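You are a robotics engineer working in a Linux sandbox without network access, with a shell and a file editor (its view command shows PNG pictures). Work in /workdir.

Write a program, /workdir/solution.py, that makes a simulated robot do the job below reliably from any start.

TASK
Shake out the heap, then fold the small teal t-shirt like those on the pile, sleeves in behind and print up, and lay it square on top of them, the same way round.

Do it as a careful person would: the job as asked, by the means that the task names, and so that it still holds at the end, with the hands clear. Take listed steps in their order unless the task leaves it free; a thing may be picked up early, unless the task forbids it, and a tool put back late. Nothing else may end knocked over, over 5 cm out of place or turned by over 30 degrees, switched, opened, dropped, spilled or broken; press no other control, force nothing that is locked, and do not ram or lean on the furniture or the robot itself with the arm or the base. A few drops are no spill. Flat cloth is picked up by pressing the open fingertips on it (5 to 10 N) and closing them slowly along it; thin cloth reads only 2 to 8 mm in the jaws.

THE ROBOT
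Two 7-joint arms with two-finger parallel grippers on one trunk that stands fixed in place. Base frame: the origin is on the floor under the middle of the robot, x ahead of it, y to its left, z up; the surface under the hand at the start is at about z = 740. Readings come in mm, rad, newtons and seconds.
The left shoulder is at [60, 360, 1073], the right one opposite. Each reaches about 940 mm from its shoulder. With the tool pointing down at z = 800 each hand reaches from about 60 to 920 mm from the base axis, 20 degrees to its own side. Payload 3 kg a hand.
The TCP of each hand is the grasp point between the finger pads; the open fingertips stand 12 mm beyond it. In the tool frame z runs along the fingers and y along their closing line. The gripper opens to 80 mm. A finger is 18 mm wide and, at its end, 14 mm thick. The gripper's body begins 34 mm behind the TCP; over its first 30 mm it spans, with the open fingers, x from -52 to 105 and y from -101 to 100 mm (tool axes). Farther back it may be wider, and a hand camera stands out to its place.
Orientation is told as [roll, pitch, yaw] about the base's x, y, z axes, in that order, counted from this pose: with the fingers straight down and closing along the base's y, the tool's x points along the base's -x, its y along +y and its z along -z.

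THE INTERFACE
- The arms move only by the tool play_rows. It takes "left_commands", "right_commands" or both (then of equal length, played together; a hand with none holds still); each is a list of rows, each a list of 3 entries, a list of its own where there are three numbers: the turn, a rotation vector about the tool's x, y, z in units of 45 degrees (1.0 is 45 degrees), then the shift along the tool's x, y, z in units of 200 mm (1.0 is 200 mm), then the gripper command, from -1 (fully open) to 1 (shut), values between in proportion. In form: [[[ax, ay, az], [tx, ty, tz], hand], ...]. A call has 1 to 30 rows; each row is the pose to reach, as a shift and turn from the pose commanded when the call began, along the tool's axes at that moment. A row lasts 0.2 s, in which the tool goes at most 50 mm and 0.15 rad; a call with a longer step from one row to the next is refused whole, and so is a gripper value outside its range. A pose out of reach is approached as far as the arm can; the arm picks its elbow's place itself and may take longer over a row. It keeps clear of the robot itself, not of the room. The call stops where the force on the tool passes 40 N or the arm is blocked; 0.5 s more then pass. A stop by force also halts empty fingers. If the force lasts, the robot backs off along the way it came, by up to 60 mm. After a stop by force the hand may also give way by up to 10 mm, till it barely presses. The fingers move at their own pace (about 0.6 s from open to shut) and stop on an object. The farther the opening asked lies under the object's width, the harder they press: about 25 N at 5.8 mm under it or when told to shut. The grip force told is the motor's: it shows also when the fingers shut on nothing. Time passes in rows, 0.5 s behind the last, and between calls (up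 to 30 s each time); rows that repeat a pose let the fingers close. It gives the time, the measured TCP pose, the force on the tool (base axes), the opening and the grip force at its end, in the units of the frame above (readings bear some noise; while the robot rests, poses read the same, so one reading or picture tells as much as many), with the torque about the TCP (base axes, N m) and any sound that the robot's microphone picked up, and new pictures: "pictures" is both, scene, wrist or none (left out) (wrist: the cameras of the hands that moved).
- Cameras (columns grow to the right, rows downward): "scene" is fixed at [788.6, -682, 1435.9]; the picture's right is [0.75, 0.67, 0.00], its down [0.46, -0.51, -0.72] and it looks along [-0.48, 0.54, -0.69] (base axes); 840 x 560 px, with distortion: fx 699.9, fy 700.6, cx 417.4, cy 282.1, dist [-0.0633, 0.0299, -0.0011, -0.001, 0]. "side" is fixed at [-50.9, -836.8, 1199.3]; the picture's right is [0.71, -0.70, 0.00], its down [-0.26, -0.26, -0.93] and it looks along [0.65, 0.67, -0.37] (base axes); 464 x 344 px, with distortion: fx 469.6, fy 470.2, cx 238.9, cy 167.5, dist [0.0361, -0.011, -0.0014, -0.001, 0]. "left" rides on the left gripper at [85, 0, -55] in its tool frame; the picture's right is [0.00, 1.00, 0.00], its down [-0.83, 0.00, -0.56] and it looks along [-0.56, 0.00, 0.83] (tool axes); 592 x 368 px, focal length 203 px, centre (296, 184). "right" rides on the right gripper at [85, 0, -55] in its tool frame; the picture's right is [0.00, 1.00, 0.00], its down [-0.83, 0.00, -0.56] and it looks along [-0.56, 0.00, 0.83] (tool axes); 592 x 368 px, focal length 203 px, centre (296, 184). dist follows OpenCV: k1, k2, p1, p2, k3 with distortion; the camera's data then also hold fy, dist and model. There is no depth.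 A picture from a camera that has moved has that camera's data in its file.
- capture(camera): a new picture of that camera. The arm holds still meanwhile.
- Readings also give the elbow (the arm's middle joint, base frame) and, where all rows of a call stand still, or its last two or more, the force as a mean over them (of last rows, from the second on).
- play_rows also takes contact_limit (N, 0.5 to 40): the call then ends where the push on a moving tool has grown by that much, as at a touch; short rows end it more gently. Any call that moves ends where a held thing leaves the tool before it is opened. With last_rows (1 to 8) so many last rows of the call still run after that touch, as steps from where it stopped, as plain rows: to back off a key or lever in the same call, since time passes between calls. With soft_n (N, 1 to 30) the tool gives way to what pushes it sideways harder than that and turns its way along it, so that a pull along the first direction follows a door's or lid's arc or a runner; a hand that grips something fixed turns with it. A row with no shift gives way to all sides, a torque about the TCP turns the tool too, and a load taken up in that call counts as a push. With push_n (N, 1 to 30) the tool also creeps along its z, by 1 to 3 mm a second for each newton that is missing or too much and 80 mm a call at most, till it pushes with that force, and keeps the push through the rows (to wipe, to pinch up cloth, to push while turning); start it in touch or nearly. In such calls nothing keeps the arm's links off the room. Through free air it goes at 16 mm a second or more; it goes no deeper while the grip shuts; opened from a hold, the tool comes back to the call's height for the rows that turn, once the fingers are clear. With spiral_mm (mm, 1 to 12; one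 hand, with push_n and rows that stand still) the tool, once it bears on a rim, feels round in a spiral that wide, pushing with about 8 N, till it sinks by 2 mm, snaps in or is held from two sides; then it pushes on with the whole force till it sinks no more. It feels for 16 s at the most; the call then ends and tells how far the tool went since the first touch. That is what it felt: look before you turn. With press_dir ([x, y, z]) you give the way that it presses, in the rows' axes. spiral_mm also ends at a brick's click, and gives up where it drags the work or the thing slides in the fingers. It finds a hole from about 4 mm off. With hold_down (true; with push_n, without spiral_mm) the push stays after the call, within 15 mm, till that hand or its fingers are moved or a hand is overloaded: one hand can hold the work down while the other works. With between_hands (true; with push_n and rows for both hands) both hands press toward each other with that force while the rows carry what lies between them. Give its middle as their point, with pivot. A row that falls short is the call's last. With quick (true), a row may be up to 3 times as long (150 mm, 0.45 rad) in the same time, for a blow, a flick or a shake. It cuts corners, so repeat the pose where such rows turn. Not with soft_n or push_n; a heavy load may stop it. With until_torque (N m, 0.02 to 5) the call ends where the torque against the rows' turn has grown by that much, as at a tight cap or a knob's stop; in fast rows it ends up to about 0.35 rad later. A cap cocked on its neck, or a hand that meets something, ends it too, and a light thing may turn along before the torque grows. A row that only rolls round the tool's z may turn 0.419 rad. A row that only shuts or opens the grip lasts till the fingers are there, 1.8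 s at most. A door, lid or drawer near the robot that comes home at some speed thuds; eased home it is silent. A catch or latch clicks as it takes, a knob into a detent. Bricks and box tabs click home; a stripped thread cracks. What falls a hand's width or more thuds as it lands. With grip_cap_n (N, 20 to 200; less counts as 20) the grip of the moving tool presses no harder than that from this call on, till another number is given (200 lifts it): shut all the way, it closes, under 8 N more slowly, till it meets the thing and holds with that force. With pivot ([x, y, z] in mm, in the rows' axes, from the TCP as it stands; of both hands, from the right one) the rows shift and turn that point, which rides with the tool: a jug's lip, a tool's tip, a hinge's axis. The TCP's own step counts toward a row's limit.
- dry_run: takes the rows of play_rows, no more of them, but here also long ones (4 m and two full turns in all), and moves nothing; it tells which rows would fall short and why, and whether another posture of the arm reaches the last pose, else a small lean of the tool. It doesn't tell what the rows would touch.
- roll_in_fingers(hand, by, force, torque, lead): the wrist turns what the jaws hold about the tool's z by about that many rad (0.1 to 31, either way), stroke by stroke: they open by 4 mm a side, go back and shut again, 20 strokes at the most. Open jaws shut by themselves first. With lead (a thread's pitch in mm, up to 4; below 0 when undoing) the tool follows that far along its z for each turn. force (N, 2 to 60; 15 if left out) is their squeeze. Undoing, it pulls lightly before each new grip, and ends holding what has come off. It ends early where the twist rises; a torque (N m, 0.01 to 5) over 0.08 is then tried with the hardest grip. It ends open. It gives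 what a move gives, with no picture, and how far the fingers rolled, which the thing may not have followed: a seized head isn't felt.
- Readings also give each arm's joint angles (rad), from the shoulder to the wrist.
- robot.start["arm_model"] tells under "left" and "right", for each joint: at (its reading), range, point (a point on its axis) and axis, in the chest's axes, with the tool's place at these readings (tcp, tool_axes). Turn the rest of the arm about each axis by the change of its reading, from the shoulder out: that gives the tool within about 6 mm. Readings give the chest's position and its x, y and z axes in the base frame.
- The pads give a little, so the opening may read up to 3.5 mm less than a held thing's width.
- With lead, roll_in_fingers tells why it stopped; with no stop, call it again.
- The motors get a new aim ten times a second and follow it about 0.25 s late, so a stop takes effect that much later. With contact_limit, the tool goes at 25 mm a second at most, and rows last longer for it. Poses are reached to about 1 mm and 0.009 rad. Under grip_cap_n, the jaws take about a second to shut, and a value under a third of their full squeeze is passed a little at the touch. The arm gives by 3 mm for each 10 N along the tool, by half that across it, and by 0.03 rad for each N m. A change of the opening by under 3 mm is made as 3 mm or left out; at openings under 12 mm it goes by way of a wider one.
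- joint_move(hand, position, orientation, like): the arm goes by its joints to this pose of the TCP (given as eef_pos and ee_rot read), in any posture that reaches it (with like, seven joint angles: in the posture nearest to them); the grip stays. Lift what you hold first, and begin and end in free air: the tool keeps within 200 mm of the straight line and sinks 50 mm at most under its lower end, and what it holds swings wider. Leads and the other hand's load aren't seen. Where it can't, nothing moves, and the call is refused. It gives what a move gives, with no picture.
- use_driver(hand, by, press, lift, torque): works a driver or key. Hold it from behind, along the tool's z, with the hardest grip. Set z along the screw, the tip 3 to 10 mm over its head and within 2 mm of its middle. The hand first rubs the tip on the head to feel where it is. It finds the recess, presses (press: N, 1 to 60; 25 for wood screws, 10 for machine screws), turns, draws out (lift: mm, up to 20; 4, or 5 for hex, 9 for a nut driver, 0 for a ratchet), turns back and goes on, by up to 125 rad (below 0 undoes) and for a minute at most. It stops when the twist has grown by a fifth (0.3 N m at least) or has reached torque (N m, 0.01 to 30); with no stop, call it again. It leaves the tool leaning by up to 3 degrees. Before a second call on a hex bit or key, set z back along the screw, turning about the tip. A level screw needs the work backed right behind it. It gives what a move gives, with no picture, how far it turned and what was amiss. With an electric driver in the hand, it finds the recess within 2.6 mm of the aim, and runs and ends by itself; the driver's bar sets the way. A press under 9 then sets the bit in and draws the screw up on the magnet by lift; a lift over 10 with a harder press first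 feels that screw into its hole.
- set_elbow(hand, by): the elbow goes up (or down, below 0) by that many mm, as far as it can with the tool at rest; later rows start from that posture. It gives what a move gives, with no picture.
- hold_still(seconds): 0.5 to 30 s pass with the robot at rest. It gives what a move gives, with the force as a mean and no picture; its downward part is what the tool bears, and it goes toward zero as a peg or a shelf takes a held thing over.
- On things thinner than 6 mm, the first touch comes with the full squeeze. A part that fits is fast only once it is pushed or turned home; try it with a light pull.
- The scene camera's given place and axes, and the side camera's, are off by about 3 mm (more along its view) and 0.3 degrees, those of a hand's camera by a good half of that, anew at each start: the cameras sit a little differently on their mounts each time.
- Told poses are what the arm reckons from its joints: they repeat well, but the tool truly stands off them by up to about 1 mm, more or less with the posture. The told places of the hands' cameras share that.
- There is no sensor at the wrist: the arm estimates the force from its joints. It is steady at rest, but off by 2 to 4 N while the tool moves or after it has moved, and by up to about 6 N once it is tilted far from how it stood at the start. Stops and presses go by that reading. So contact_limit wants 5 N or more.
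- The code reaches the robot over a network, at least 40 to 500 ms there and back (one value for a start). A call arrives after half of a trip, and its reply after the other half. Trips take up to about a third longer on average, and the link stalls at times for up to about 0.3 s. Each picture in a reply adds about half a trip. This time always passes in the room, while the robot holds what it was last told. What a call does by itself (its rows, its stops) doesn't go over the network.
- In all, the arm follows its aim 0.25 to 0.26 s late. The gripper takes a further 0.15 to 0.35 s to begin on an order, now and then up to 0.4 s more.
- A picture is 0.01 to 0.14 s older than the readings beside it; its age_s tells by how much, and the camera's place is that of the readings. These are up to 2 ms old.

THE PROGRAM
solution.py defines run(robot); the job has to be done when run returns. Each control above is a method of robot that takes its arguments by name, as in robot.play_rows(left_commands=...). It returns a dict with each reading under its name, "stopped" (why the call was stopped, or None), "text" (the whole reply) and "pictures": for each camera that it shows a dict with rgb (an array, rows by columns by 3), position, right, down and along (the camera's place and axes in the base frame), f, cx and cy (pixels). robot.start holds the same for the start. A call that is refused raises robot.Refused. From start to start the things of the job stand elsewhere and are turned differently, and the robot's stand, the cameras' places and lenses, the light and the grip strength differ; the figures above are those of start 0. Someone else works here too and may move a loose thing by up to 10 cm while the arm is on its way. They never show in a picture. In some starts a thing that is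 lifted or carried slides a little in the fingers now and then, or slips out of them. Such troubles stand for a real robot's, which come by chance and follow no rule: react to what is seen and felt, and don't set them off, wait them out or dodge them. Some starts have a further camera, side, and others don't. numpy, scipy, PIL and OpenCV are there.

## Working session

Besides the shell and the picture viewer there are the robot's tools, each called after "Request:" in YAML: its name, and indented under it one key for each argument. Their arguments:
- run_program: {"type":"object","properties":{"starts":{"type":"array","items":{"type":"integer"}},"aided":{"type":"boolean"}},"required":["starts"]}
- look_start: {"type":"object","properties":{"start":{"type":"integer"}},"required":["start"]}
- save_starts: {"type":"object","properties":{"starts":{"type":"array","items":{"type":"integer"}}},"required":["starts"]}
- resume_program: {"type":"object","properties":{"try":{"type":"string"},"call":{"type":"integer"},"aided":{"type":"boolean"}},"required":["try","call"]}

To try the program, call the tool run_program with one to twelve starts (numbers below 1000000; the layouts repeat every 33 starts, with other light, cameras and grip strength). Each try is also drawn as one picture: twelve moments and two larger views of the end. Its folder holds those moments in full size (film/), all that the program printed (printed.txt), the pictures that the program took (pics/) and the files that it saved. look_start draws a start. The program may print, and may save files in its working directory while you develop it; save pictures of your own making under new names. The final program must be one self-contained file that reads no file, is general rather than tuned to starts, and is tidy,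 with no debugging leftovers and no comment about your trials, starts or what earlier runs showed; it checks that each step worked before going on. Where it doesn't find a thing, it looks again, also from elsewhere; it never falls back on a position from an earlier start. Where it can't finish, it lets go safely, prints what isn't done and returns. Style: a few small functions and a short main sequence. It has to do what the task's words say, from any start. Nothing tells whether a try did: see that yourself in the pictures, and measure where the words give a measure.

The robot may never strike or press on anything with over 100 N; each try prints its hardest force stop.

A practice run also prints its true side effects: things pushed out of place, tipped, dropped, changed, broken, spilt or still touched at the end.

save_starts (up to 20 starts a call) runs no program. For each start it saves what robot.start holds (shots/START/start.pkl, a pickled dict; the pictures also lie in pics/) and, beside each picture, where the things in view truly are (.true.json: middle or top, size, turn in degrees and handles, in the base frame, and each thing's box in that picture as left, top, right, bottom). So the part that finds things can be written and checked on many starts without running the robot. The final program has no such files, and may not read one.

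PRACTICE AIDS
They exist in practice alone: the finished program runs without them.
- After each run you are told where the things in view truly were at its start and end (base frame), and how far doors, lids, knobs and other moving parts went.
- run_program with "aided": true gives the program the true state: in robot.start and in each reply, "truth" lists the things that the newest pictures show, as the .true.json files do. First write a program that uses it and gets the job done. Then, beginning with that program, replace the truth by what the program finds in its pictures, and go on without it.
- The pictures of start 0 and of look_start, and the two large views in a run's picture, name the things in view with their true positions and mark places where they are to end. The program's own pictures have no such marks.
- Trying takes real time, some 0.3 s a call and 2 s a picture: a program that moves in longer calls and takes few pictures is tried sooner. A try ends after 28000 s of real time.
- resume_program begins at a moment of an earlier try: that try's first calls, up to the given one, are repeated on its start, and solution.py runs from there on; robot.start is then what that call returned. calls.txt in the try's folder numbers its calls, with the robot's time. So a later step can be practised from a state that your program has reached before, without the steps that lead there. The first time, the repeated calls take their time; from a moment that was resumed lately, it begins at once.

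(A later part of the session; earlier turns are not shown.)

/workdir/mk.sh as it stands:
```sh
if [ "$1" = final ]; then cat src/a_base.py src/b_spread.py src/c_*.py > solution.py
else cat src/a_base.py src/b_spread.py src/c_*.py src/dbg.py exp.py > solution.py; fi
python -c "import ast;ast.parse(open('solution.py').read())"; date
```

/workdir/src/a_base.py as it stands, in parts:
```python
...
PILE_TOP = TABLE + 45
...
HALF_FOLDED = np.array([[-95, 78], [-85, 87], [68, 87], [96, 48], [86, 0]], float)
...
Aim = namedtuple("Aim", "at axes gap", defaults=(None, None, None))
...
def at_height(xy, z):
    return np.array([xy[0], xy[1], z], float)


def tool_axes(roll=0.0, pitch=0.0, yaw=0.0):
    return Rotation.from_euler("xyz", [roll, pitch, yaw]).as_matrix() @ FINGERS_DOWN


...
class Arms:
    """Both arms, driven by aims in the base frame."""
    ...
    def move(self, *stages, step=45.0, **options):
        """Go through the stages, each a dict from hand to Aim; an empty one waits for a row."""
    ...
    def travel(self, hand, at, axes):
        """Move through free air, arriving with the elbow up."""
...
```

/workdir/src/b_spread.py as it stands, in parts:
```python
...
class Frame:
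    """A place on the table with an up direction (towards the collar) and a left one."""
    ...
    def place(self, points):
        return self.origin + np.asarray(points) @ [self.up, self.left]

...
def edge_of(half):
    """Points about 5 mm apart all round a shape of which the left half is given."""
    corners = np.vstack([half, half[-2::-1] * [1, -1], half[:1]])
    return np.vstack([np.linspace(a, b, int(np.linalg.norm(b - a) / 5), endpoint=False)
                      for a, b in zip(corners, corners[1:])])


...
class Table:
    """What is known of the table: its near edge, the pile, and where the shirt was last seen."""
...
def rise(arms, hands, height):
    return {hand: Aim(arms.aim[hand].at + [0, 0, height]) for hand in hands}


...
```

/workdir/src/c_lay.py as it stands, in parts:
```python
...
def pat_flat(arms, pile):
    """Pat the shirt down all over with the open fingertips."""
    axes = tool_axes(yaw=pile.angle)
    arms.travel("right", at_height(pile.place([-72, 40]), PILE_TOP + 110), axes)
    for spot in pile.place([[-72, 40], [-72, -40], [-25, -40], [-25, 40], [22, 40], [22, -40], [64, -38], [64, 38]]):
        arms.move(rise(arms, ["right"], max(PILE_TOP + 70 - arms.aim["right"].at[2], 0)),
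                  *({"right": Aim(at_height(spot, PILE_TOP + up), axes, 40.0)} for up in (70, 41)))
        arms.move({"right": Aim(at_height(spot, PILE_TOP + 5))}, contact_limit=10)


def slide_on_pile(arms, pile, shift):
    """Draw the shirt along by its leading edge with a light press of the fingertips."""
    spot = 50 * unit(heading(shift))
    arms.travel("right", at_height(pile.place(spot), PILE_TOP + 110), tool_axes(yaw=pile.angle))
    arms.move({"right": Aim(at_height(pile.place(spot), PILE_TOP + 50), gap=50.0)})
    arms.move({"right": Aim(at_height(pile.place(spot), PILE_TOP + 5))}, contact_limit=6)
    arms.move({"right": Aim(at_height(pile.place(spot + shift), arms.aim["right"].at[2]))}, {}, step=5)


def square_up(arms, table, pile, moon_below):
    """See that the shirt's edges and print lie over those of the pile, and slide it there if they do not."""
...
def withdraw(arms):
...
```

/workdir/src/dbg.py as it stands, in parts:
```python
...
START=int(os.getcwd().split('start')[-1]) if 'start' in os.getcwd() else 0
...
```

Request:
resume_program:
  try: "095_start324"
  call: 97
  aided: true

```text
start 324: the program ran to its end; ended at 229 s after 25 calls; force stops 0; side effects: eid tee is still touched; picture: runs/101_start324/film.png
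truly, at the start (base frame, mm): small teal t-shirt middle [470.0, -83.0, 774.0], its own corners (two of the hem, then the upper outer ends) [[571.0, -72.0, 743.0], [482.0, -50.0, 741.0], [417.0, 1.0, 744.0], [483.0, -184.0, 741.0]], the middle of its top edge [369.0, -104.0, 751.0], 23% lying open; folded teal t-shirt middle [425.0, -349.0, 774.0], turned -69.0 degrees; folded teal t-shirt middle [427.0, -338.0, 754.0], turned -72.0 degrees; shirt board middle [428.0, -343.0, 742.0], turned -70.0 degrees
truly, at the end (base frame, mm): small teal t-shirt middle [404.0, -346.0, 796.0], its own corners (two of the hem, then the upper outer ends) [[478.0, -260.0, 806.0], [506.0, -350.0, 793.0], [391.0, -326.0, 798.0], [415.0, -380.0, 791.0]], the middle of its top edge [497.0, -304.0, 791.0], 27% lying open; folded teal t-shirt middle [426.0, -349.0, 774.0], turned -69.0 degrees; folded teal t-shirt middle [428.0, -338.0, 754.0], turned -71.0 degrees; shirt board middle [428.0, -343.0, 742.0], turned -70.0 degrees
[1] z822 [340.1, -334.9, 826.2] [-1.5, 0.3, 1.2] [('sma', [403.0, -347.0, 798.0], None), ('fol', [425.0, -349.0, 774.0], 0), ('fol', [427.0, -338.0, 754.0], 0), ('shi', [428.0, -343.0, 742.0], 0)]
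[ 340. -335.  824.] [-2. -0.  2.] [('sma', [403.0, -347.0, 798.0], None), ('fol', [425.0, -349.0, 774.0], 0), ('fol', [427.0, -338.0, 754.0], 0), ('shi', [428.0, -343.0, 742.0], 0)]
[ 340. -335.  822.] [-1.  0.  2.] [('sma', [403.0, -347.0, 798.0], None), ('fol', [425.0, -349.0, 774.0], 0), ('fol', [427.0, -338.0, 754.0], 0), ('shi', [428.0, -343.0, 742.0], 0)]
[ 340. -335.  820.] [-1.  0.  2.] [('sma', [403.0, -347.0, 798.0], None), ('fol', [425.0, -349.0, 774.0], 0), ('fol', [427.0, -338.0, 754.0], 0), ('shi', [428.0, -343.0, 742.0], 0)]
[ 340. -335.  818.] [-0.  1.  2.] [('sma', [403.0, -347.0, 798.0], None), ('fol', [425.0, -349.0, 774.0], 0), ('fol', [427.0, -338.0, 754.0], 0), ('shi', [428.0, -343.0, 742.0], 0)]
[ 340. -335.  816.] [0. 0. 3.] [('sma', [403.0, -347.0, 798.0], None), ('fol', [425.0, -349.0, 774.0], 0), ('fol', [427.0, -338.0, 754.0], 0), ('shi', [428.0, -343.0, 742.0], 0)]
[ 340. -335.  814.] [-0.  1.  2.] [('sma', [403.0, -347.0, 798.0], None), ('fol', [425.0, -349.0, 774.0], 0), ('fol', [427.0, -338.0, 754.0], 0), ('shi', [428.0, -343.0, 742.0], 0)]
[ 340. -335.  812.] [1. 1. 2.] [('sma', [403.0, -347.0, 797.0], None), ('fol', [425.0, -349.0, 774.0], 0), ('fol', [427.0, -338.0, 754.0], 0), ('shi', [428.0, -343.0, 742.0], 0)]
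[ 340. -335.  810.] [-0.  1.  4.] [('sma', [403.0, -347.0, 797.0], None), ('fol', [425.0, -349.0, 774.0], 0), ('fol', [427.0, -338.0, 754.0], 0), ('shi', [428.0, -343.0, 742.0], 0)]
[ 341. -334.  808.] [-1.  0.  5.] [('sma', [403.0, -347.0, 797.0], None), ('fol', [425.0, -349.0, 774.0], 0), ('fol', [427.0, -338.0, 754.0], 0), ('shi', [428.0, -343.0, 742.0], 0)]
[ 341. -334.  807.] [-3. -0.  9.] [('sma', [403.0, -346.0, 797.0], None), ('fol', [425.0, -349.0, 774.0], 0), ('fol', [427.0, -338.0, 754.0], 0), ('shi', [428.0, -343.0, 742.0], 0)]
[ 341. -334.  806.] [-4. -1. 15.] [('sma', [403.0, -346.0, 797.0], None), ('fol', [425.0, -349.0, 774.0], 0), ('fol', [427.0, -338.0, 754.0], 0), ('shi', [428.0, -343.0, 742.0], 0)]
[25] z823 [ 342. -334.  805.] [-5. -1. 22.] [('sma', [404.0, -346.0, 796.0], None), ('fol', [425.0, -349.0, 774.0], 0), ('fol', [428.0, -338.0, 754.0], 0), ('shi', [428.0, -343.0, 742.0], 0)]
```

```bash
cd /workdir && cat > exp.py <<'E'
def things(robot):
    t=robot.capture(camera="scene").get("truth"); t=t.get('things') if isinstance(t,dict) else t
    return [np.round(x['centre'][:2]).tolist() for x in t if 'shirt' in x['name']][:2]
@guarded
def run(robot):
    arms=Arms(robot); pile=Frame([422,-348],np.radians(19.5))
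    axes = tool_axes(yaw=pile.angle)
    arms.travel("right", at_height(pile.place([-72, 40]), PILE_TOP + 110), axes)
    for spot in pile.place([[-72, 40], [-72, -40], [-25, -40], [-25, 40], [22, 40], [22, -40], [64, -38], [64, 38]]+[[-60,43],[-60,-40],[-66,43],[-66,-40],[-72,43],[-72,-40],[-78,43],[-78,-40]]):
        t=arms.reply['t']
        arms.move(rise(arms, ["right"], max(PILE_TOP + 70 - arms.aim["right"].at[2], 0)),
                  *({"right": Aim(at_height(spot, PILE_TOP + up), axes, 40.0)} for up in (70, 36)))
        arms.move({"right": Aim()}, {}, {}, {}, {}, push_n=8)
        r=arms.reply
        print(round(r['t']-t,1),np.round(r['right_eef_pos']),np.round(r['right_contact_force']),things(robot))
E
sh mk.sh
```

```text
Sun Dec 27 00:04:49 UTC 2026
```

Request:
resume_program:
  try: "095_start324"
  call: 95
  aided: true

```text
start 324: the program ran to its end; ended at 265 s after 49 calls; force stops 0; side effects: eid tee is still touched; picture: runs/102_start324/film.png
truly, at the start (base frame, mm): small teal t-shirt middle [470.0, -83.0, 774.0], its own corners (two of the hem, then the upper outer ends) [[571.0, -72.0, 743.0], [482.0, -50.0, 741.0], [417.0, 1.0, 744.0], [483.0, -184.0, 741.0]], the middle of its top edge [369.0, -104.0, 751.0], 23% lying open; folded teal t-shirt middle [425.0, -349.0, 774.0], turned -69.0 degrees; folded teal t-shirt middle [427.0, -338.0, 754.0], turned -72.0 degrees; shirt board middle [428.0, -343.0, 742.0], turned -70.0 degrees
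truly, at the end (base frame, mm): small teal t-shirt middle [402.0, -347.0, 796.0], its own corners (two of the hem, then the upper outer ends) [[478.0, -260.0, 799.0], [505.0, -351.0, 793.0], [389.0, -327.0, 799.0], [414.0, -380.0, 791.0]], the middle of its top edge [497.0, -305.0, 787.0], 28% lying open; folded teal t-shirt middle [425.0, -349.0, 774.0], turned -69.0 degrees; folded teal t-shirt middle [427.0, -338.0, 754.0], turned -72.0 degrees; shirt board middle [428.0, -343.0, 742.0], turned -70.0 degrees; flowered tea towel middle [804.0, -441.0, 760.0], its own corners [[924.0, -444.0, 741.0], [842.0, -388.0, 741.0], [688.0, -488.0, 741.0], [773.0, -387.0, 769.0]], 17% lying open
[4] z822 2.8 [ 341. -334.  815.] [-0.  0.  2.] [[403.0, -347.0], [425.0, -349.0]]
3.2 [ 367. -410.  815.] [0. 0. 2.] [[402.0, -347.0], [425.0, -349.0]]
3.2 [ 412. -393.  814.] [-0.  1.  2.] [[402.0, -347.0], [425.0, -349.0]]
[13] z823 3.3 [ 385. -319.  815.] [-2. -1.  2.] [[402.0, -347.0], [425.0, -349.0]]
[16] z819 3.4 [ 429. -303.  816.] [-2.  1.  3.] [[402.0, -347.0], [425.0, -349.0]]
[19] z819 3.2 [ 457. -378.  813.] [-0.  1.  2.] [[402.0, -347.0], [425.0, -349.0]]
3.2 [ 494. -363.  814.] [-0.  0.  2.] [[402.0, -347.0], [425.0, -349.0]]
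[25] z817 3.3 [ 469. -291.  814.] [-0. -0.  3.] [[402.0, -347.0], [425.0, -349.0]]
[28] z816 3.6 [ 352. -328.  817.] [-1. -0.  2.] [[402.0, -347.0], [425.0, -349.0]]
[31] z817 3.3 [ 379. -406.  814.] [ 0. -0.  2.] [[402.0, -347.0], [425.0, -349.0]]
[34] z816 3.4 [ 345. -329.  815.] [-1. -0.  2.] [[402.0, -347.0], [425.0, -349.0]]
[37] z816 3.2 [ 372. -408.  816.] [-2.  0.  2.] [[402.0, -347.0], [425.0, -349.0]]
3.2 [ 340. -332.  816.] [ 0. -1.  3.] [[402.0, -347.0], [425.0, -349.0]]
3.5 [ 367. -410.  815.] [-1.  2.  3.] [[402.0, -347.0], [425.0, -349.0]]
3.3 [ 334. -333.  815.] [-2.  0.  3.] [[402.0, -347.0], [425.0, -349.0]]
3.3 [ 361. -412.  815.] [-1. -0.  2.] [[402.0, -347.0], [425.0, -349.0]]
```

```bash
cd /workdir && sed -i 's/{}, {}, {}, {}, push_n=8)/{}, {}, {}, {}, push_n=9, hold_down=True)/' exp.py && sed -i 's/for up in (70, 36)/for up in (70, 33)/' exp.py && sh mk.sh
```

```text
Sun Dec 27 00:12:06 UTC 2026
```

Request:
resume_program:
  try: "095_start324"
  call: 95
  aided: true

```text
start 324: the program ran to its end; ended at 272 s after 49 calls; force stops 0; side effects: eid tee is still touched; picture: runs/103_start324/film.png
truly, at the start (base frame, mm): small teal t-shirt middle [470.0, -83.0, 774.0], its own corners (two of the hem, then the upper outer ends) [[571.0, -72.0, 743.0], [482.0, -50.0, 741.0], [417.0, 1.0, 744.0], [483.0, -184.0, 741.0]], the middle of its top edge [369.0, -104.0, 751.0], 23% lying open; folded teal t-shirt middle [425.0, -349.0, 774.0], turned -69.0 degrees; folded teal t-shirt middle [427.0, -338.0, 754.0], turned -72.0 degrees; shirt board middle [428.0, -343.0, 742.0], turned -70.0 degrees
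truly, at the end (base frame, mm): small teal t-shirt middle [401.0, -346.0, 795.0], its own corners (two of the hem, then the upper outer ends) [[475.0, -255.0, 798.0], [505.0, -350.0, 791.0], [387.0, -325.0, 798.0], [414.0, -380.0, 791.0]], the middle of its top edge [495.0, -302.0, 786.0], 28% lying open; folded teal t-shirt middle [425.0, -349.0, 774.0], turned -69.0 degrees; folded teal t-shirt middle [427.0, -338.0, 754.0], turned -72.0 degrees; shirt board middle [428.0, -343.0, 742.0], turned -70.0 degrees; flowered tea towel middle [804.0, -441.0, 760.0], its own corners [[924.0, -444.0, 741.0], [842.0, -388.0, 741.0], [688.0, -488.0, 741.0], [773.0, -387.0, 769.0]], 17% lying open
[4] z822 2.8 [ 341. -334.  811.] [-0.  0.  3.] [[402.0, -347.0], [425.0, -349.0]]
3.3 [ 367. -410.  809.] [0. 0. 2.] [[402.0, -347.0], [425.0, -349.0]]
3.4 [ 412. -394.  809.] [-1. -0.  3.] [[402.0, -347.0], [425.0, -349.0]]
[13] z823 3.6 [ 385. -318.  809.] [-1. -0.  4.] [[402.0, -346.0], [425.0, -349.0]]
[16] z817 3.5 [ 429. -303.  810.] [-1. -0.  4.] [[402.0, -346.0], [425.0, -349.0]]
3.4 [ 456. -378.  808.] [-1. -1.  2.] [[402.0, -346.0], [425.0, -349.0]]
3.2 [ 495. -363.  808.] [-0.  1.  3.] [[402.0, -346.0], [425.0, -349.0]]
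3.5 [ 470. -291.  809.] [-1.  0.  4.] [[402.0, -346.0], [425.0, -349.0]]
[28] z814 4.4 [ 352. -327.  809.] [-1.  0.  4.] [[402.0, -346.0], [425.0, -349.0]]
[31] z815 3.8 [ 378. -406.  807.] [-2.  0.  4.] [[401.0, -346.0], [425.0, -349.0]]
[34] z814 3.5 [ 345. -330.  810.] [-2.  0.  3.] [[401.0, -346.0], [425.0, -349.0]]
[37] z816 4.1 [ 373. -408.  810.] [-0. -0.  2.] [[401.0, -346.0], [425.0, -349.0]]
[40] z814 5.1 [ 338. -332.  809.] [-1.  0.  3.] [[401.0, -346.0], [425.0, -349.0]]
[43] z815 4.0 [ 367. -410.  810.] [-1.  1.  2.] [[401.0, -346.0], [425.0, -349.0]]
[46] z814 4.0 [ 334. -333.  809.] [0. 1. 3.] [[401.0, -346.0], [425.0, -349.0]]
[49] z815 3.8 [ 361. -412.  810.] [ 0. -1.  2.] [[401.0, -346.0], [425.0, -349.0]]
```

```bash
cd /workdir && python - <<'E'
def sub(p,pairs):
    s=open(p).read()
    for a,b in pairs:
        assert s.count(a)==1,(p,a)
        s=s.replace(a,b)
    open(p,'w').write(s)
sub('src/c_lay.py',[
('''    """Pat the shirt down all over with the open fingertips."""''','''    """Pat the shirt down all over with the open fingertips, gently, so that the pile stays where it is."""'''),
('''for up in (70, 41)))
        arms.move({"right": Aim(at_height(spot, PILE_TOP + 5))}, contact_limit=10)
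''','''for up in (70, 33)))
        arms.move(*[{"right": Aim()}] * 7, push_n=9)
'''),
('''    arms.move({"right": Aim(at_height(pile.place(spot), PILE_TOP + 50), gap=50.0)})
    arms.move({"right": Aim(at_height(pile.place(spot), PILE_TOP + 5))}, contact_limit=6)
''','''    arms.move({"right": Aim(at_height(pile.place(spot), PILE_TOP + 40), gap=50.0)})
    arms.move({"right": Aim(at_height(pile.place(spot), PILE_TOP + 5))}, step=2, contact_limit=6)
''')])
E
for r in 095_start325 095_start329 093_start322; do echo $r; grep -n "joint_move\|capture" runs/$r/calls.txt | tail -11 | cut -d: -f2 | tr '\n' ';'; echo; done
cat > exp.py <<'E'
def things(robot):
    t=robot.capture(camera="scene").get("truth"); t=t.get('things') if isinstance(t,dict) else t
    return [(np.round(x['centre'][:2]).tolist(),x.get('top_z')) for x in t if 'shirt' in x['name']][:2]
PILES={325:([600,-354],15.7),329:([629,-376],-36.7),322:([650,-491],17.8)}
_slide=slide_on_pile
def slide_on_pile(arms,pile,shift):
    print('slide',shift.round(),things(arms.robot)); _slide(arms,pile,shift); print(np.round(arms.reply['right_eef_pos']),np.round(arms.reply['right_contact_force']),things(arms.robot))
@guarded
def run(robot):
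    arms=Arms(robot); c,a=PILES[START]; pile=Frame(c,np.radians(a))
    table=Table.__new__(Table); table.arms=arms; table.pile=pile.place(edge_of(HALF_FOLDED))
    print(things(robot))
    pat_flat(arms,pile)
    print(things(robot))
    square_up(arms,table,pile,np.array([-57,10]))
    withdraw(arms)
E
sh mk.sh
```

```text
095_start325
87 185.9 s joint_move;88 188.7 s joint_move;90 190.3 s capture;91 192.4 s joint_move;98 215.2 s joint_move;116 247.2 s joint_move;118 248.9 s capture;119 251.3 s joint_move;124 259.7 s joint_move;126 261.1 s capture;129 266.6 s joint_move;
095_start329
85 187.6 s joint_move;86 190.6 s joint_move;88 192.0 s capture;89 193.9 s joint_move;96 218.0 s joint_move;114 249.3 s joint_move;116 250.5 s capture;117 252.9 s joint_move;122 261.4 s joint_move;124 262.7 s capture;127 268.1 s joint_move;
093_start322
99 235.7 s joint_move;100 239.1 s joint_move;102 240.9 s capture;103 243.1 s joint_move;110 265.5 s joint_move;128 299.3 s joint_move;130 300.9 s capture;131 303.6 s joint_move;136 312.6 s joint_move;138 314.1 s capture;141 320.3 s joint_move;
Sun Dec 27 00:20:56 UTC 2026
```

Request:
resume_program:
  try: "095_start325"
  call: 97
  aided: true

```text
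start 325: the program ran to its end; ended at 271 s after 37 calls; force stops 0; side effects: none; picture: runs/104_start325/film.png
truly, at the start (base frame, mm): small teal t-shirt middle [494.0, -58.0, 774.0], its own corners (two of the hem, then the upper outer ends) [[593.0, -34.0, 743.0], [501.0, -23.0, 741.0], [430.0, 19.0, 744.0], [520.0, -156.0, 741.0]], the middle of its top edge [396.0, -92.0, 751.0], 23% lying open; folded teal t-shirt middle [601.0, -353.0, 774.0], turned -73.0 degrees; folded teal t-shirt middle [604.0, -342.0, 754.0], turned -75.0 degrees; shirt board middle [605.0, -348.0, 742.0], turned -74.0 degrees
truly, at the end (base frame, mm): small teal t-shirt middle [597.0, -357.0, 795.0], its own corners (two of the hem, then the upper outer ends) [[670.0, -277.0, 792.0], [708.0, -407.0, 790.0], [603.0, -318.0, 795.0], [611.0, -393.0, 789.0]], the middle of its top edge [698.0, -332.0, 786.0], 31% lying open; folded teal t-shirt middle [601.0, -353.0, 774.0], turned -73.0 degrees; folded teal t-shirt middle [605.0, -342.0, 754.0], turned -75.0 degrees; shirt board middle [605.0, -348.0, 742.0], turned -74.0 degrees
[1] z839 [([604.0, -354.0], 839.0), ([601.0, -353.0], None)]
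[19] z819 [([602.0, -356.0], 819.0), ([602.0, -353.0], None)]
slide [-18.  -0.] [([602.0, -356.0], 819.0), ([602.0, -353.0], None)]
[ 534. -373.  806.] [ 0. -2.  1.] [([597.0, -357.0], 819.0), ([601.0, -353.0], None)]
```

Request:
resume_program:
  try: "095_start329"
  call: 95
  aided: true

```text
start 329: the program ran to its end; ended at 272 s after 37 calls; force stops 0; side effects: none; picture: runs/105_start329/film.png
truly, at the start (base frame, mm): small teal t-shirt middle [604.0, -57.0, 774.0], its own corners (two of the hem, then the upper outer ends) [[703.0, -34.0, 743.0], [611.0, -23.0, 741.0], [541.0, 20.0, 744.0], [629.0, -156.0, 741.0]], the middle of its top edge [506.0, -90.0, 751.0], 23% lying open; folded teal t-shirt middle [629.0, -377.0, 774.0], turned -125.0 degrees; folded teal t-shirt middle [630.0, -372.0, 754.0], turned -128.0 degrees; shirt board middle [636.0, -377.0, 742.0], turned -126.0 degrees
truly, at the end (base frame, mm): small teal t-shirt middle [618.0, -367.0, 798.0], its own corners (two of the hem, then the upper outer ends) [[715.0, -371.0, 799.0], [662.0, -453.0, 786.0], [644.0, -356.0, 798.0], [611.0, -407.0, 804.0]], the middle of its top edge [695.0, -422.0, 793.0], 27% lying open; folded teal t-shirt middle [629.0, -377.0, 774.0], turned -125.0 degrees; folded teal t-shirt middle [630.0, -372.0, 754.0], turned -128.0 degrees; shirt board middle [636.0, -376.0, 742.0], turned -126.0 degrees
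[1] z845 [([626.0, -370.0], 845.0), ([629.0, -377.0], None)]
[19] z819 [([625.0, -370.0], 819.0), ([630.0, -377.0], None)]
slide [-19.  -4.] [([624.0, -370.0], 819.0), ([630.0, -377.0], None)]
[30] z822 [ 565. -348.  806.] [ 3. -1.  2.] [([617.0, -367.0], 822.0), ([630.0, -377.0], None)]
[34] z820
```

Request:
resume_program:
  try: "093_start322"
  call: 109
  aided: true

```text
start 322: the program ran to its end; ended at 310 s after 26 calls; force stops 0; side effects: none; picture: runs/106_start322/film.png
truly, at the start (base frame, mm): small teal t-shirt middle [677.0, -170.0, 774.0], its own corners (two of the hem, then the upper outer ends) [[770.0, -128.0, 743.0], [677.0, -134.0, 741.0], [600.0, -106.0, 744.0], [720.0, -261.0, 741.0]], the middle of its top edge [587.0, -221.0, 751.0], 23% lying open; folded teal t-shirt middle [648.0, -491.0, 774.0], turned -71.0 degrees; folded teal t-shirt middle [651.0, -481.0, 754.0], turned -74.0 degrees; shirt board middle [652.0, -486.0, 742.0], turned -73.0 degrees
truly, at the end (base frame, mm): small teal t-shirt middle [645.0, -497.0, 797.0], its own corners (two of the hem, then the upper outer ends) [[720.0, -437.0, 792.0], [751.0, -522.0, 787.0], [650.0, -499.0, 800.0], [650.0, -518.0, 794.0]], the middle of its top edge [734.0, -470.0, 787.0], 28% lying open; folded teal t-shirt middle [648.0, -491.0, 774.0], turned -71.0 degrees; folded teal t-shirt middle [651.0, -481.0, 754.0], turned -74.0 degrees; shirt board middle [652.0, -486.0, 742.0], turned -73.0 degrees
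[1] z856 [([647.0, -495.0], 856.0), ([648.0, -491.0], None)]
[19] z825 [([645.0, -497.0], 825.0), ([648.0, -491.0], None)]
[23] z824
```

```bash
cd /workdir && cat > solution.py <<'E'
def run(robot):
    t=robot.capture(camera="scene").get("truth"); t=t.get('things') if isinstance(t,dict) else t
    for x in t:
        if 'small' in x['name']: print(x['top_z'],x['corners'])
E
```

```text
(no output)
```

Request:
resume_program:
  try: "093_start322"
  call: 128
  aided: true

```text
start 322: the program ran to its end; ended at 300 s after 1 calls; force stops 0; side effects: none; picture: runs/107_start322/film.png
truly, at the start (base frame, mm): small teal t-shirt middle [677.0, -170.0, 774.0], its own corners (two of the hem, then the upper outer ends) [[770.0, -128.0, 743.0], [677.0, -134.0, 741.0], [600.0, -106.0, 744.0], [720.0, -261.0, 741.0]], the middle of its top edge [587.0, -221.0, 751.0], 23% lying open; folded teal t-shirt middle [648.0, -491.0, 774.0], turned -71.0 degrees; folded teal t-shirt middle [651.0, -481.0, 754.0], turned -74.0 degrees; shirt board middle [652.0, -486.0, 742.0], turned -73.0 degrees
truly, at the end (base frame, mm): small teal t-shirt middle [646.0, -497.0, 797.0], its own corners (two of the hem, then the upper outer ends) [[721.0, -437.0, 790.0], [752.0, -523.0, 787.0], [651.0, -499.0, 800.0], [651.0, -519.0, 794.0]], the middle of its top edge [736.0, -467.0, 789.0], 28% lying open; folded teal t-shirt middle [648.0, -492.0, 774.0], turned -71.0 degrees; folded teal t-shirt middle [651.0, -481.0, 754.0], turned -74.0 degrees; shirt board middle [652.0, -486.0, 742.0], turned -73.0 degrees; flowered tea towel middle [1004.0, -540.0, 760.0], its own corners [[1124.0, -544.0, 741.0], [1042.0, -488.0, 741.0], [888.0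, -588.0, 741.0], [973.0, -487.0, 769.0]], 17% lying open
823.0 [[551.0, -438.0, 792.0], [606.0, -607.0, 790.0], [758.0, -542.0, 807.0], [702.0, -393.0, 797.0]]
```

View /workdir/runs/106_start322/film.png

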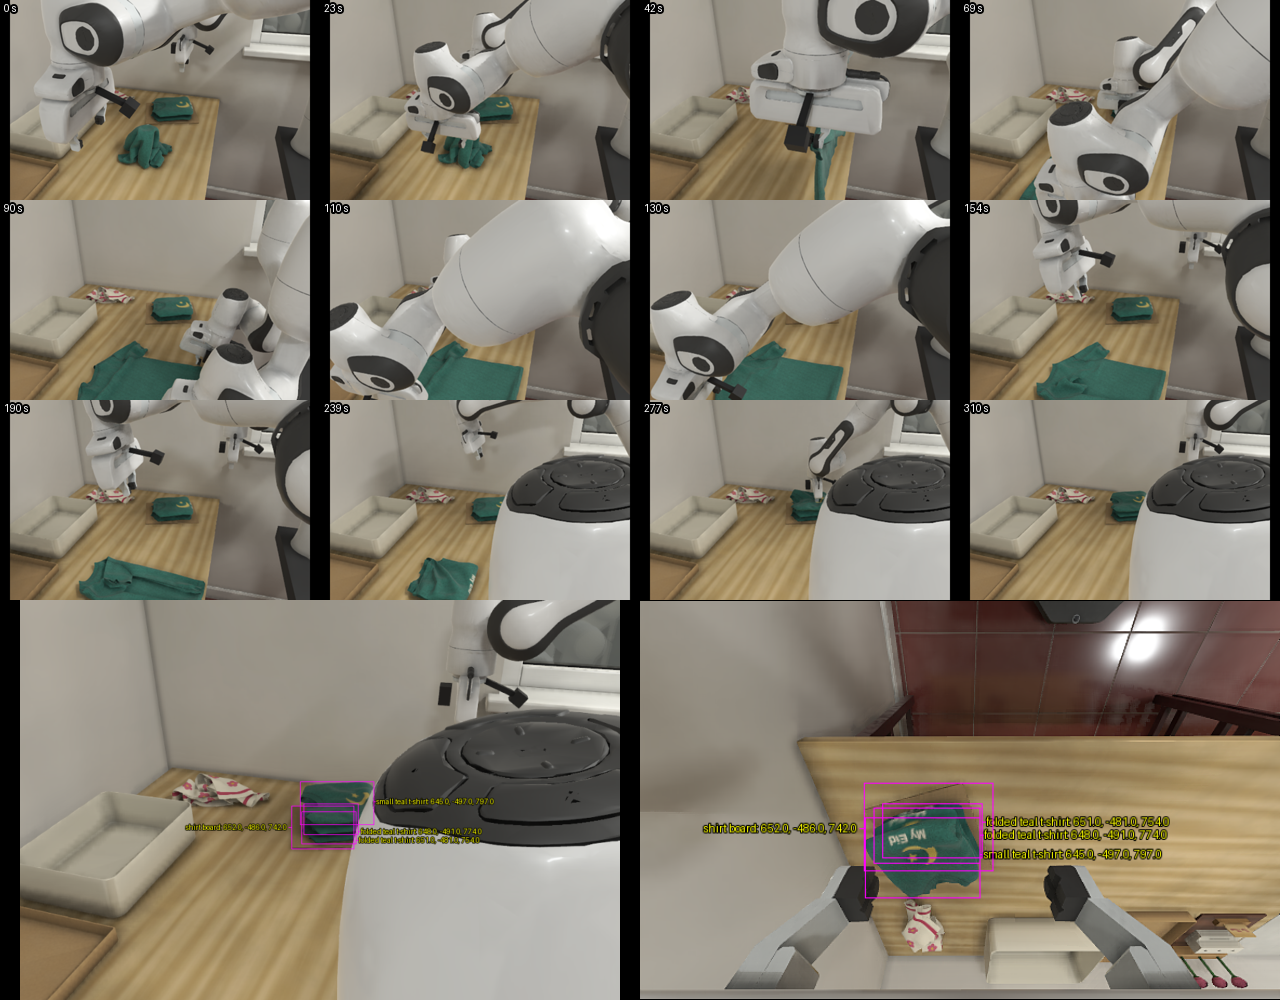

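```bash
cd /workdir && sh mk.sh final && cp solution.py old/solution_108.py && sed -n '/^def pat_flat/,/^def square_up/p' solution.py && grep -c "dev only" solution.py; ls runs | tail -3
```

```text
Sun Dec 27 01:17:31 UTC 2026
def pat_flat(arms, pile):
    """Pat the shirt down all over with the open fingertips, gently, so that the pile stays where it is."""
    axes = tool_axes(yaw=pile.angle)
    arms.travel("right", at_height(pile.place([-72, 40]), PILE_TOP + 110), axes)
    for spot in pile.place([[-72, 40], [-72, -40], [-25, -40], [-25, 40], [22, 40], [22, -40], [64, -38], [64, 38]]):
        arms.move(rise(arms, ["right"], max(PILE_TOP + 70 - arms.aim["right"].at[2], 0)),
                  *({"right": Aim(at_height(spot, PILE_TOP + up), axes, 40.0)} for up in (70, 33)))
        arms.move(*[{"right": Aim()}] * 7, push_n=9)


def slide_on_pile(arms, pile, shift):
    """Draw the shirt along by its leading edge with a light press of the fingertips."""
    spot = 50 * unit(heading(shift))
    arms.travel("right", at_height(pile.place(spot), PILE_TOP + 110), tool_axes(yaw=pile.angle))
    arms.move({"right": Aim(at_height(pile.place(spot), PILE_TOP + 40), gap=50.0)})
    arms.move({"right": Aim(at_height(pile.place(spot), PILE_TOP + 5))}, step=2, contact_limit=6)
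    arms.move({"right": Aim(at_height(pile.place(spot + shift), arms.aim["right"].at[2]))}, {}, step=5)


def square_up(arms, table, pile, moon_below):
0
105_start329
106_start322
107_start322
```

Request:
run_program:
  starts: [357,353,335,336,337,338,339,341,342,343,344,345]

```text
start 357: the program ran to its end; ended at 260 s after 127 calls; force stops 1, the hardest at 40 N; side effects: none; picture: runs/108_start357/film.png
truly, at the start (base frame, mm): small teal t-shirt middle [470.0, -83.0, 774.0], its own corners (two of the hem, then the upper outer ends) [[571.0, -72.0, 743.0], [482.0, -50.0, 741.0], [417.0, 1.0, 744.0], [483.0, -184.0, 741.0]], the middle of its top edge [369.0, -104.0, 751.0], 23% lying open; folded teal t-shirt middle [425.0, -349.0, 774.0], turned -69.0 degrees; folded teal t-shirt middle [427.0, -338.0, 754.0], turned -72.0 degrees; shirt board middle [428.0, -343.0, 742.0], turned -70.0 degrees; flowered tea towel middle [804.0, -441.0, 760.0], its own corners [[924.0, -444.0, 741.0], [842.0, -388.0, 741.0], [688.0, -488.0, 741.0], [773.0, -387.0, 769.0]], 17% lying open; gift tray middle [872.0, 215.0, 755.0], turned -90.0 degrees
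truly, at the end (base frame, mm): small teal t-shirt middle [417.0, -352.0, 796.0], its own corners (two of the hem, then the upper outer ends) [[499.0, -281.0, 793.0], [515.0, -361.0, 799.0], [414.0, -334.0, 793.0], [436.0, -377.0, 793.0]], the middle of its top edge [507.0, -339.0, 801.0], 27% lying open; folded teal t-shirt middle [425.0, -349.0, 774.0], turned -69.0 degrees; folded teal t-shirt middle [427.0, -338.0, 754.0], turned -72.0 degrees; shirt board middle [428.0, -343.0, 742.0], turned -70.0 degrees

start 353: the program ran to its end; ended at 252 s after 121 calls; force stops 0; side effects: none; picture: runs/108_start353/film.png
truly, at the start (base frame, mm): small teal t-shirt middle [511.0, -203.0, 774.0], its own corners (two of the hem, then the upper outer ends) [[607.0, -169.0, 743.0], [514.0, -168.0, 741.0], [440.0, -133.0, 744.0], [546.0, -298.0, 741.0]], the middle of its top edge [417.0, -246.0, 751.0], 23% lying open; folded teal t-shirt middle [390.0, -425.0, 774.0], turned -88.0 degrees; folded teal t-shirt middle [396.0, -419.0, 754.0], turned -91.0 degrees; shirt board middle [395.0, -421.0, 742.0], turned -89.0 degrees
truly, at the end (base frame, mm): small teal t-shirt middle [366.0, -423.0, 797.0], its own corners (two of the hem, then the upper outer ends) [[468.0, -374.0, 794.0], [474.0, -490.0, 793.0], [367.0, -417.0, 806.0], [362.0, -454.0, 790.0]], the middle of its top edge [463.0, -426.0, 794.0], 27% lying open; folded teal t-shirt middle [390.0, -425.0, 774.0], turned -88.0 degrees; folded teal t-shirt middle [396.0, -419.0, 754.0], turned -91.0 degrees; shirt board middle [395.0, -421.0, 742.0], turned -89.0 degrees

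start 335: the program ran to its end; ended at 254 s after 119 calls; force stops 0; side effects: none; picture: runs/108_start335/film.png
truly, at the start (base frame, mm): small teal t-shirt middle [572.0, -291.0, 774.0], its own corners (two of the hem, then the upper outer ends) [[672.0, -272.0, 743.0], [581.0, -257.0, 741.0], [513.0, -211.0, 744.0], [593.0, -391.0, 741.0]], the middle of its top edge [473.0, -320.0, 751.0], 23% lying open; folded teal t-shirt middle [626.0, -581.0, 774.0], turned -99.0 degrees
truly, at the end (base frame, mm): small teal t-shirt middle [620.0, -580.0, 796.0], its own corners (two of the hem, then the upper outer ends) [[736.0, -558.0, 793.0], [710.0, -645.0, 790.0], [634.0, -549.0, 802.0], [619.0, -609.0, 795.0]], the middle of its top edge [711.0, -603.0, 798.0], 28% lying open; folded teal t-shirt middle [626.0, -581.0, 774.0], turned -99.0 degrees; folded teal t-shirt middle [631.0, -577.0, 754.0], turned -102.0 degrees; shirt board middle [631.0, -579.0, 742.0], turned -100.0 degrees

start 336: the program ran to its end; ended at 259 s after 119 calls; force stops 0; side effects: none; picture: runs/108_start336/film.png
truly, at the start (base frame, mm): small teal t-shirt middle [497.0, -69.0, 774.0], its own corners (two of the hem, then the upper outer ends) [[592.0, -32.0, 743.0], [500.0, -34.0, 741.0], [424.0, -1.0, 744.0], [536.0, -163.0, 741.0]], the middle of its top edge [405.0, -115.0, 751.0], 23% lying open; folded teal t-shirt middle [402.0, -331.0, 774.0], turned -76.0 degrees; folded teal t-shirt middle [406.0, -321.0, 754.0], turned -79.0 degrees; shirt board middle [406.0, -326.0, 742.0], turned -77.0 degrees; flowered tea towel middle [804.0, -441.0, 760.0], its own corners [[924.0, -444.0, 741.0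], [842.0, -388.0, 741.0], [688.0, -488.0, 741.0], [773.0, -387.0, 769.0]], 17% lying open
truly, at the end (base frame, mm): small teal t-shirt middle [384.0, -338.0, 795.0], its own corners (two of the hem, then the upper outer ends) [[482.0, -282.0, 791.0], [492.0, -363.0, 795.0], [386.0, -306.0, 801.0], [393.0, -373.0, 793.0]], the middle of its top edge [478.0, -323.0, 799.0], 28% lying open; folded teal t-shirt middle [403.0, -331.0, 774.0], turned -76.0 degrees; folded teal t-shirt middle [406.0, -321.0, 754.0], turned -79.0 degrees; shirt board middle [407.0, -326.0, 742.0], turned -77.0 degrees

start 337: the program ran to its end; ended at 271 s after 122 calls; force stops 0; side effects: none; picture: runs/108_start337/film.png
truly, at the start (base frame, mm): small teal t-shirt middle [688.0, -91.0, 774.0], its own corners (two of the hem, then the upper outer ends) [[787.0, -65.0, 743.0], [695.0, -56.0, 741.0], [624.0, -15.0, 744.0], [716.0, -188.0, 745.0]], the middle of its top edge [591.0, -126.0, 751.0], 23% lying open; folded teal t-shirt middle [602.0, -294.0, 774.0], turned -84.0 degrees; folded teal t-shirt middle [608.0, -286.0, 754.0], turned -87.0 degrees; shirt board middle [607.0, -290.0, 742.0], turned -85.0 degrees
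truly, at the end (base frame, mm): small teal t-shirt middle [586.0, -294.0, 796.0], its own corners (two of the hem, then the upper outer ends) [[684.0, -248.0, 792.0], [684.0, -308.0, 792.0], [593.0, -254.0, 798.0], [597.0, -333.0, 794.0]], the middle of its top edge [682.0, -292.0, 800.0], 26% lying open; folded teal t-shirt middle [603.0, -294.0, 774.0], turned -84.0 degrees; folded teal t-shirt middle [608.0, -286.0, 754.0], turned -87.0 degrees; shirt board middle [607.0, -290.0, 742.0], turned -85.0 degrees

start 338: the program ran to its end; ended at 251 s after 119 calls; force stops 1, the hardest at 40 N; side effects: none; picture: runs/108_start338/film.png
truly, at the start (base frame, mm): small teal t-shirt middle [468.0, -481.0, 774.0], its own corners (two of the hem, then the upper outer ends) [[564.0, -445.0, 743.0], [471.0, -446.0, 741.0], [396.0, -412.0, 744.0], [506.0, -575.0, 741.0]], the middle of its top edge [376.0, -526.0, 751.0], 23% lying open; folded teal t-shirt middle [424.0, -776.0, 774.0], turned -122.0 degrees; folded teal t-shirt middle [426.0, -772.0, 754.0], turned -125.0 degrees; shirt board middle [431.0, -776.0, 742.0], turned -124.0 degrees; wooden greeting tag middle [774.0, 65.0, 769.0], turned -90.0 degrees
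truly, at the end (base frame, mm): small teal t-shirt middle [413.0, -774.0, 796.0], its own corners (two of the hem, then the upper outer ends) [[533.0, -798.0, 793.0], [463.0, -873.0, 792.0], [437.0, -763.0, 805.0], [395.0, -752.0, 791.0]], the middle of its top edge [492.0, -818.0, 790.0], 29% lying open; folded teal t-shirt middle [425.0, -777.0, 774.0], turned -122.0 degrees; folded teal t-shirt middle [426.0, -772.0, 754.0], turned -125.0 degrees; shirt board middle [431.0, -776.0, 742.0], turned -123.0 degrees

start 339: the program ran to its end; ended at 285 s after 119 calls; force stops 0; side effects: none; picture: runs/108_start339/film.png
truly, at the start (base frame, mm): small teal t-shirt middle [493.0, -446.0, 774.0], its own corners (two of the hem, then the upper outer ends) [[588.0, -407.0, 743.0], [495.0, -410.0, 741.0], [419.0, -379.0, 744.0], [534.0, -539.0, 741.0]], the middle of its top edge [402.0, -493.0, 751.0], 23% lying open; folded teal t-shirt middle [606.0, -715.0, 774.0], turned -79.0 degrees; folded teal t-shirt middle [611.0, -706.0, 754.0], turned -82.0 degrees
truly, at the end (base frame, mm): small teal t-shirt middle [601.0, -719.0, 796.0], its own corners (two of the hem, then the upper outer ends) [[690.0, -652.0, 790.0], [697.0, -748.0, 786.0], [600.0, -699.0, 800.0], [618.0, -745.0, 794.0]], the middle of its top edge [699.0, -705.0, 786.0], 29% lying open; folded teal t-shirt middle [607.0, -716.0, 774.0], turned -79.0 degrees; folded teal t-shirt middle [611.0, -706.0, 754.0], turned -82.0 degrees; shirt board middle [611.0, -711.0, 742.0], turned -80.0 degrees

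start 341: the program ran to its end; ended at 246 s after 121 calls; force stops 0; side effects: none; picture: runs/108_start341/film.png
truly, at the start (base frame, mm): small teal t-shirt middle [497.0, -75.0, 774.0], its own corners (two of the hem, then the upper outer ends) [[589.0, -32.0, 743.0], [497.0, -39.0, 741.0], [420.0, -11.0, 744.0], [541.0, -166.0, 741.0]], the middle of its top edge [407.0, -126.0, 751.0], 23% lying open; folded teal t-shirt middle [522.0, -322.0, 774.0], turned -111.0 degrees; folded teal t-shirt middle [526.0, -320.0, 754.0], turned -114.0 degrees; shirt board middle [529.0, -321.0, 742.0], turned -112.0 degrees
truly, at the end (base frame, mm): small teal t-shirt middle [516.0, -316.0, 796.0], its own corners (two of the hem, then the upper outer ends) [[622.0, -319.0, 793.0], [593.0, -398.0, 794.0], [515.0, -288.0, 803.0], [504.0, -344.0, 790.0]], the middle of its top edge [608.0, -356.0, 794.0], 27% lying open; folded teal t-shirt middle [523.0, -322.0, 774.0], turned -111.0 degrees; folded teal t-shirt middle [526.0, -320.0, 754.0], turned -114.0 degrees; shirt board middle [529.0, -321.0, 742.0], turned -112.0 degrees

start 342: the program ran to its end; ended at 294 s after 119 calls; force stops 0; side effects: none; picture: runs/108_start342/film.png
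truly, at the start (base frame, mm): small teal t-shirt middle [616.0, -64.0, 774.0], its own corners (two of the hem, then the upper outer ends) [[711.0, -25.0, 743.0], [618.0, -28.0, 741.0], [542.0, 3.0, 744.0], [656.0, -157.0, 741.0]], the middle of its top edge [524.0, -111.0, 751.0], 23% lying open; folded teal t-shirt middle [583.0, -328.0, 774.0], turned -110.0 degrees; folded teal t-shirt middle [586.0, -325.0, 754.0], turned -113.0 degrees; shirt board middle [589.0, -326.0, 742.0], turned -111.0 degrees
truly, at the end (base frame, mm): small teal t-shirt middle [575.0, -331.0, 796.0], its own corners (two of the hem, then the upper outer ends) [[690.0, -322.0, 793.0], [642.0, -407.0, 796.0], [608.0, -302.0, 799.0], [554.0, -358.0, 789.0]], the middle of its top edge [664.0, -374.0, 792.0], 28% lying open; folded teal t-shirt middle [584.0, -328.0, 774.0], turned -110.0 degrees; folded teal t-shirt middle [587.0, -325.0, 754.0], turned -113.0 degrees; shirt board middle [589.0, -326.0, 742.0], turned -111.0 degrees

start 343: the program ran to its end; ended at 264 s after 121 calls; force stops 0; side effects: none; picture: runs/108_start343/film.png
truly, at the start (base frame, mm): small teal t-shirt middle [617.0, -76.0, 774.0], its own corners (two of the hem, then the upper outer ends) [[719.0, -71.0, 743.0], [631.0, -43.0, 741.0], [570.0, 12.0, 744.0], [623.0, -177.0, 741.0]], the middle of its top edge [514.0, -89.0, 751.0], 23% lying open; folded teal t-shirt middle [555.0, -304.0, 774.0], turned -89.0 degrees; folded teal t-shirt middle [562.0, -299.0, 754.0], turned -92.0 degrees; shirt board middle [560.0, -300.0, 742.0], turned -91.0 degrees
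truly, at the end (base frame, mm): small teal t-shirt middle [533.0, -299.0, 796.0], its own corners (two of the hem, then the upper outer ends) [[641.0, -251.0, 795.0], [626.0, -329.0, 795.0], [539.0, -277.0, 798.0], [539.0, -329.0, 794.0]], the middle of its top edge [627.0, -318.0, 796.0], 27% lying open; folded teal t-shirt middle [555.0, -304.0, 774.0], turned -89.0 degrees; folded teal t-shirt middle [562.0, -299.0, 754.0], turned -92.0 degrees; shirt board middle [560.0, -300.0, 742.0], turned -91.0 degrees

start 344: the program ran to its end; ended at 311 s after 165 calls; force stops 1, the hardest at 40 N; side effects: none; picture: runs/108_start344/film.png
truly, at the start (base frame, mm): small teal t-shirt middle [566.0, -187.0, 774.0], its own corners (two of the hem, then the upper outer ends) [[664.0, -159.0, 743.0], [572.0, -152.0, 741.0], [500.0, -112.0, 744.0], [598.0, -283.0, 746.0]], the middle of its top edge [470.0, -224.0, 751.0], 23% lying open; folded teal t-shirt middle [543.0, -388.0, 775.0], turned -86.0 degrees; folded teal t-shirt middle [548.0, -381.0, 754.0], turned -88.0 degrees; shirt board middle [548.0, -384.0, 742.0], turned -87.0 degrees; gift tray middle [922.0, 115.0, 755.0], turned -90.0 degrees
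truly, at the end (base frame, mm): small teal t-shirt middle [523.0, -397.0, 796.0], its own corners (two of the hem, then the upper outer ends) [[622.0, -342.0, 794.0], [623.0, -428.0, 795.0], [521.0, -365.0, 801.0], [518.0, -430.0, 795.0]], the middle of its top edge [621.0, -398.0, 798.0], 28% lying open; folded teal t-shirt middle [539.0, -392.0, 774.0], turned -85.0 degrees; folded teal t-shirt middle [547.0, -379.0, 754.0], turned -85.0 degrees; shirt board middle [548.0, -381.0, 742.0], turned -86.0 degrees

start 345: the program ran to its end; ended at 299 s after 130 calls; force stops 0; side effects: none; picture: runs/108_start345/film.png
truly, at the start (base frame, mm): small teal t-shirt middle [447.0, -481.0, 774.0], its own corners (two of the hem, then the upper outer ends) [[530.0, -422.0, 743.0], [441.0, -446.0, 741.0], [360.0, -432.0, 744.0], [507.0, -563.0, 741.0]], the middle of its top edge [368.0, -548.0, 751.0], 23% lying open; folded teal t-shirt middle [460.0, -734.0, 774.0], turned -94.0 degrees; folded teal t-shirt middle [465.0, -729.0, 754.0], turned -97.0 degrees; shirt board middle [465.0, -730.0, 742.0], turned -96.0 degrees; wooden greeting tag middle [774.0, 65.0, 769.0], turned -90.0 degrees
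truly, at the end (base frame, mm): small teal t-shirt middle [452.0, -732.0, 796.0], its own corners (two of the hem, then the upper outer ends) [[565.0, -697.0, 793.0], [536.0, -788.0, 792.0], [452.0, -722.0, 806.0], [436.0, -748.0, 792.0]], the middle of its top edge [538.0, -746.0, 797.0], 28% lying open; folded teal t-shirt middle [460.0, -734.0, 774.0], turned -94.0 degrees; folded teal t-shirt middle [465.0, -729.0, 754.0], turned -97.0 degrees; shirt board middle [465.0, -730.0, 742.0], turned -96.0 degrees
```

```bash
cd /workdir && python ends.py 108; cat runs/108_*/printed.txt; grep -il "force" runs/108_*/calls.txt
```

```text
335 5 looks 5 2 ext [-94. -92.] [104.  91.] moon [6. 9.]
336 6 looks 5 2 ext [-107.  -95.] [88. 89.] moon [-10.   6.]
337 7 looks 5 2 ext [-102.  -87.] [94. 86.] moon [-4.  3.]
338 8 looks 5 2 ext [-99. -99.] [102.  91.] moon [4. 7.]
339 9 looks 5 2 ext [-94. -98.] [102.  90.] moon [12. -0.]
341 11 looks 5 2 ext [-93. -90.] [105.  90.] moon [9. 4.]
342 12 looks 5 2 ext [-96. -99.] [107.  86.] moon [10. -2.]
343 13 looks 5 2 ext [-109.  -89.] [89. 97.] moon [-3.  6.]
344 14 looks 5 2 ext [-104.  -96.] [91. 82.] moon [-3. -2.]
345 15 looks 6 2 ext [-98. -90.] [98. 94.] moon [8. 9.]
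353 23 looks 5 2 ext [-107.  -92.] [88. 93.] moon [-8.  6.]
357 27 looks 5 3 ext [-97. -93.] [96. 95.] moon [5. 4.]
```

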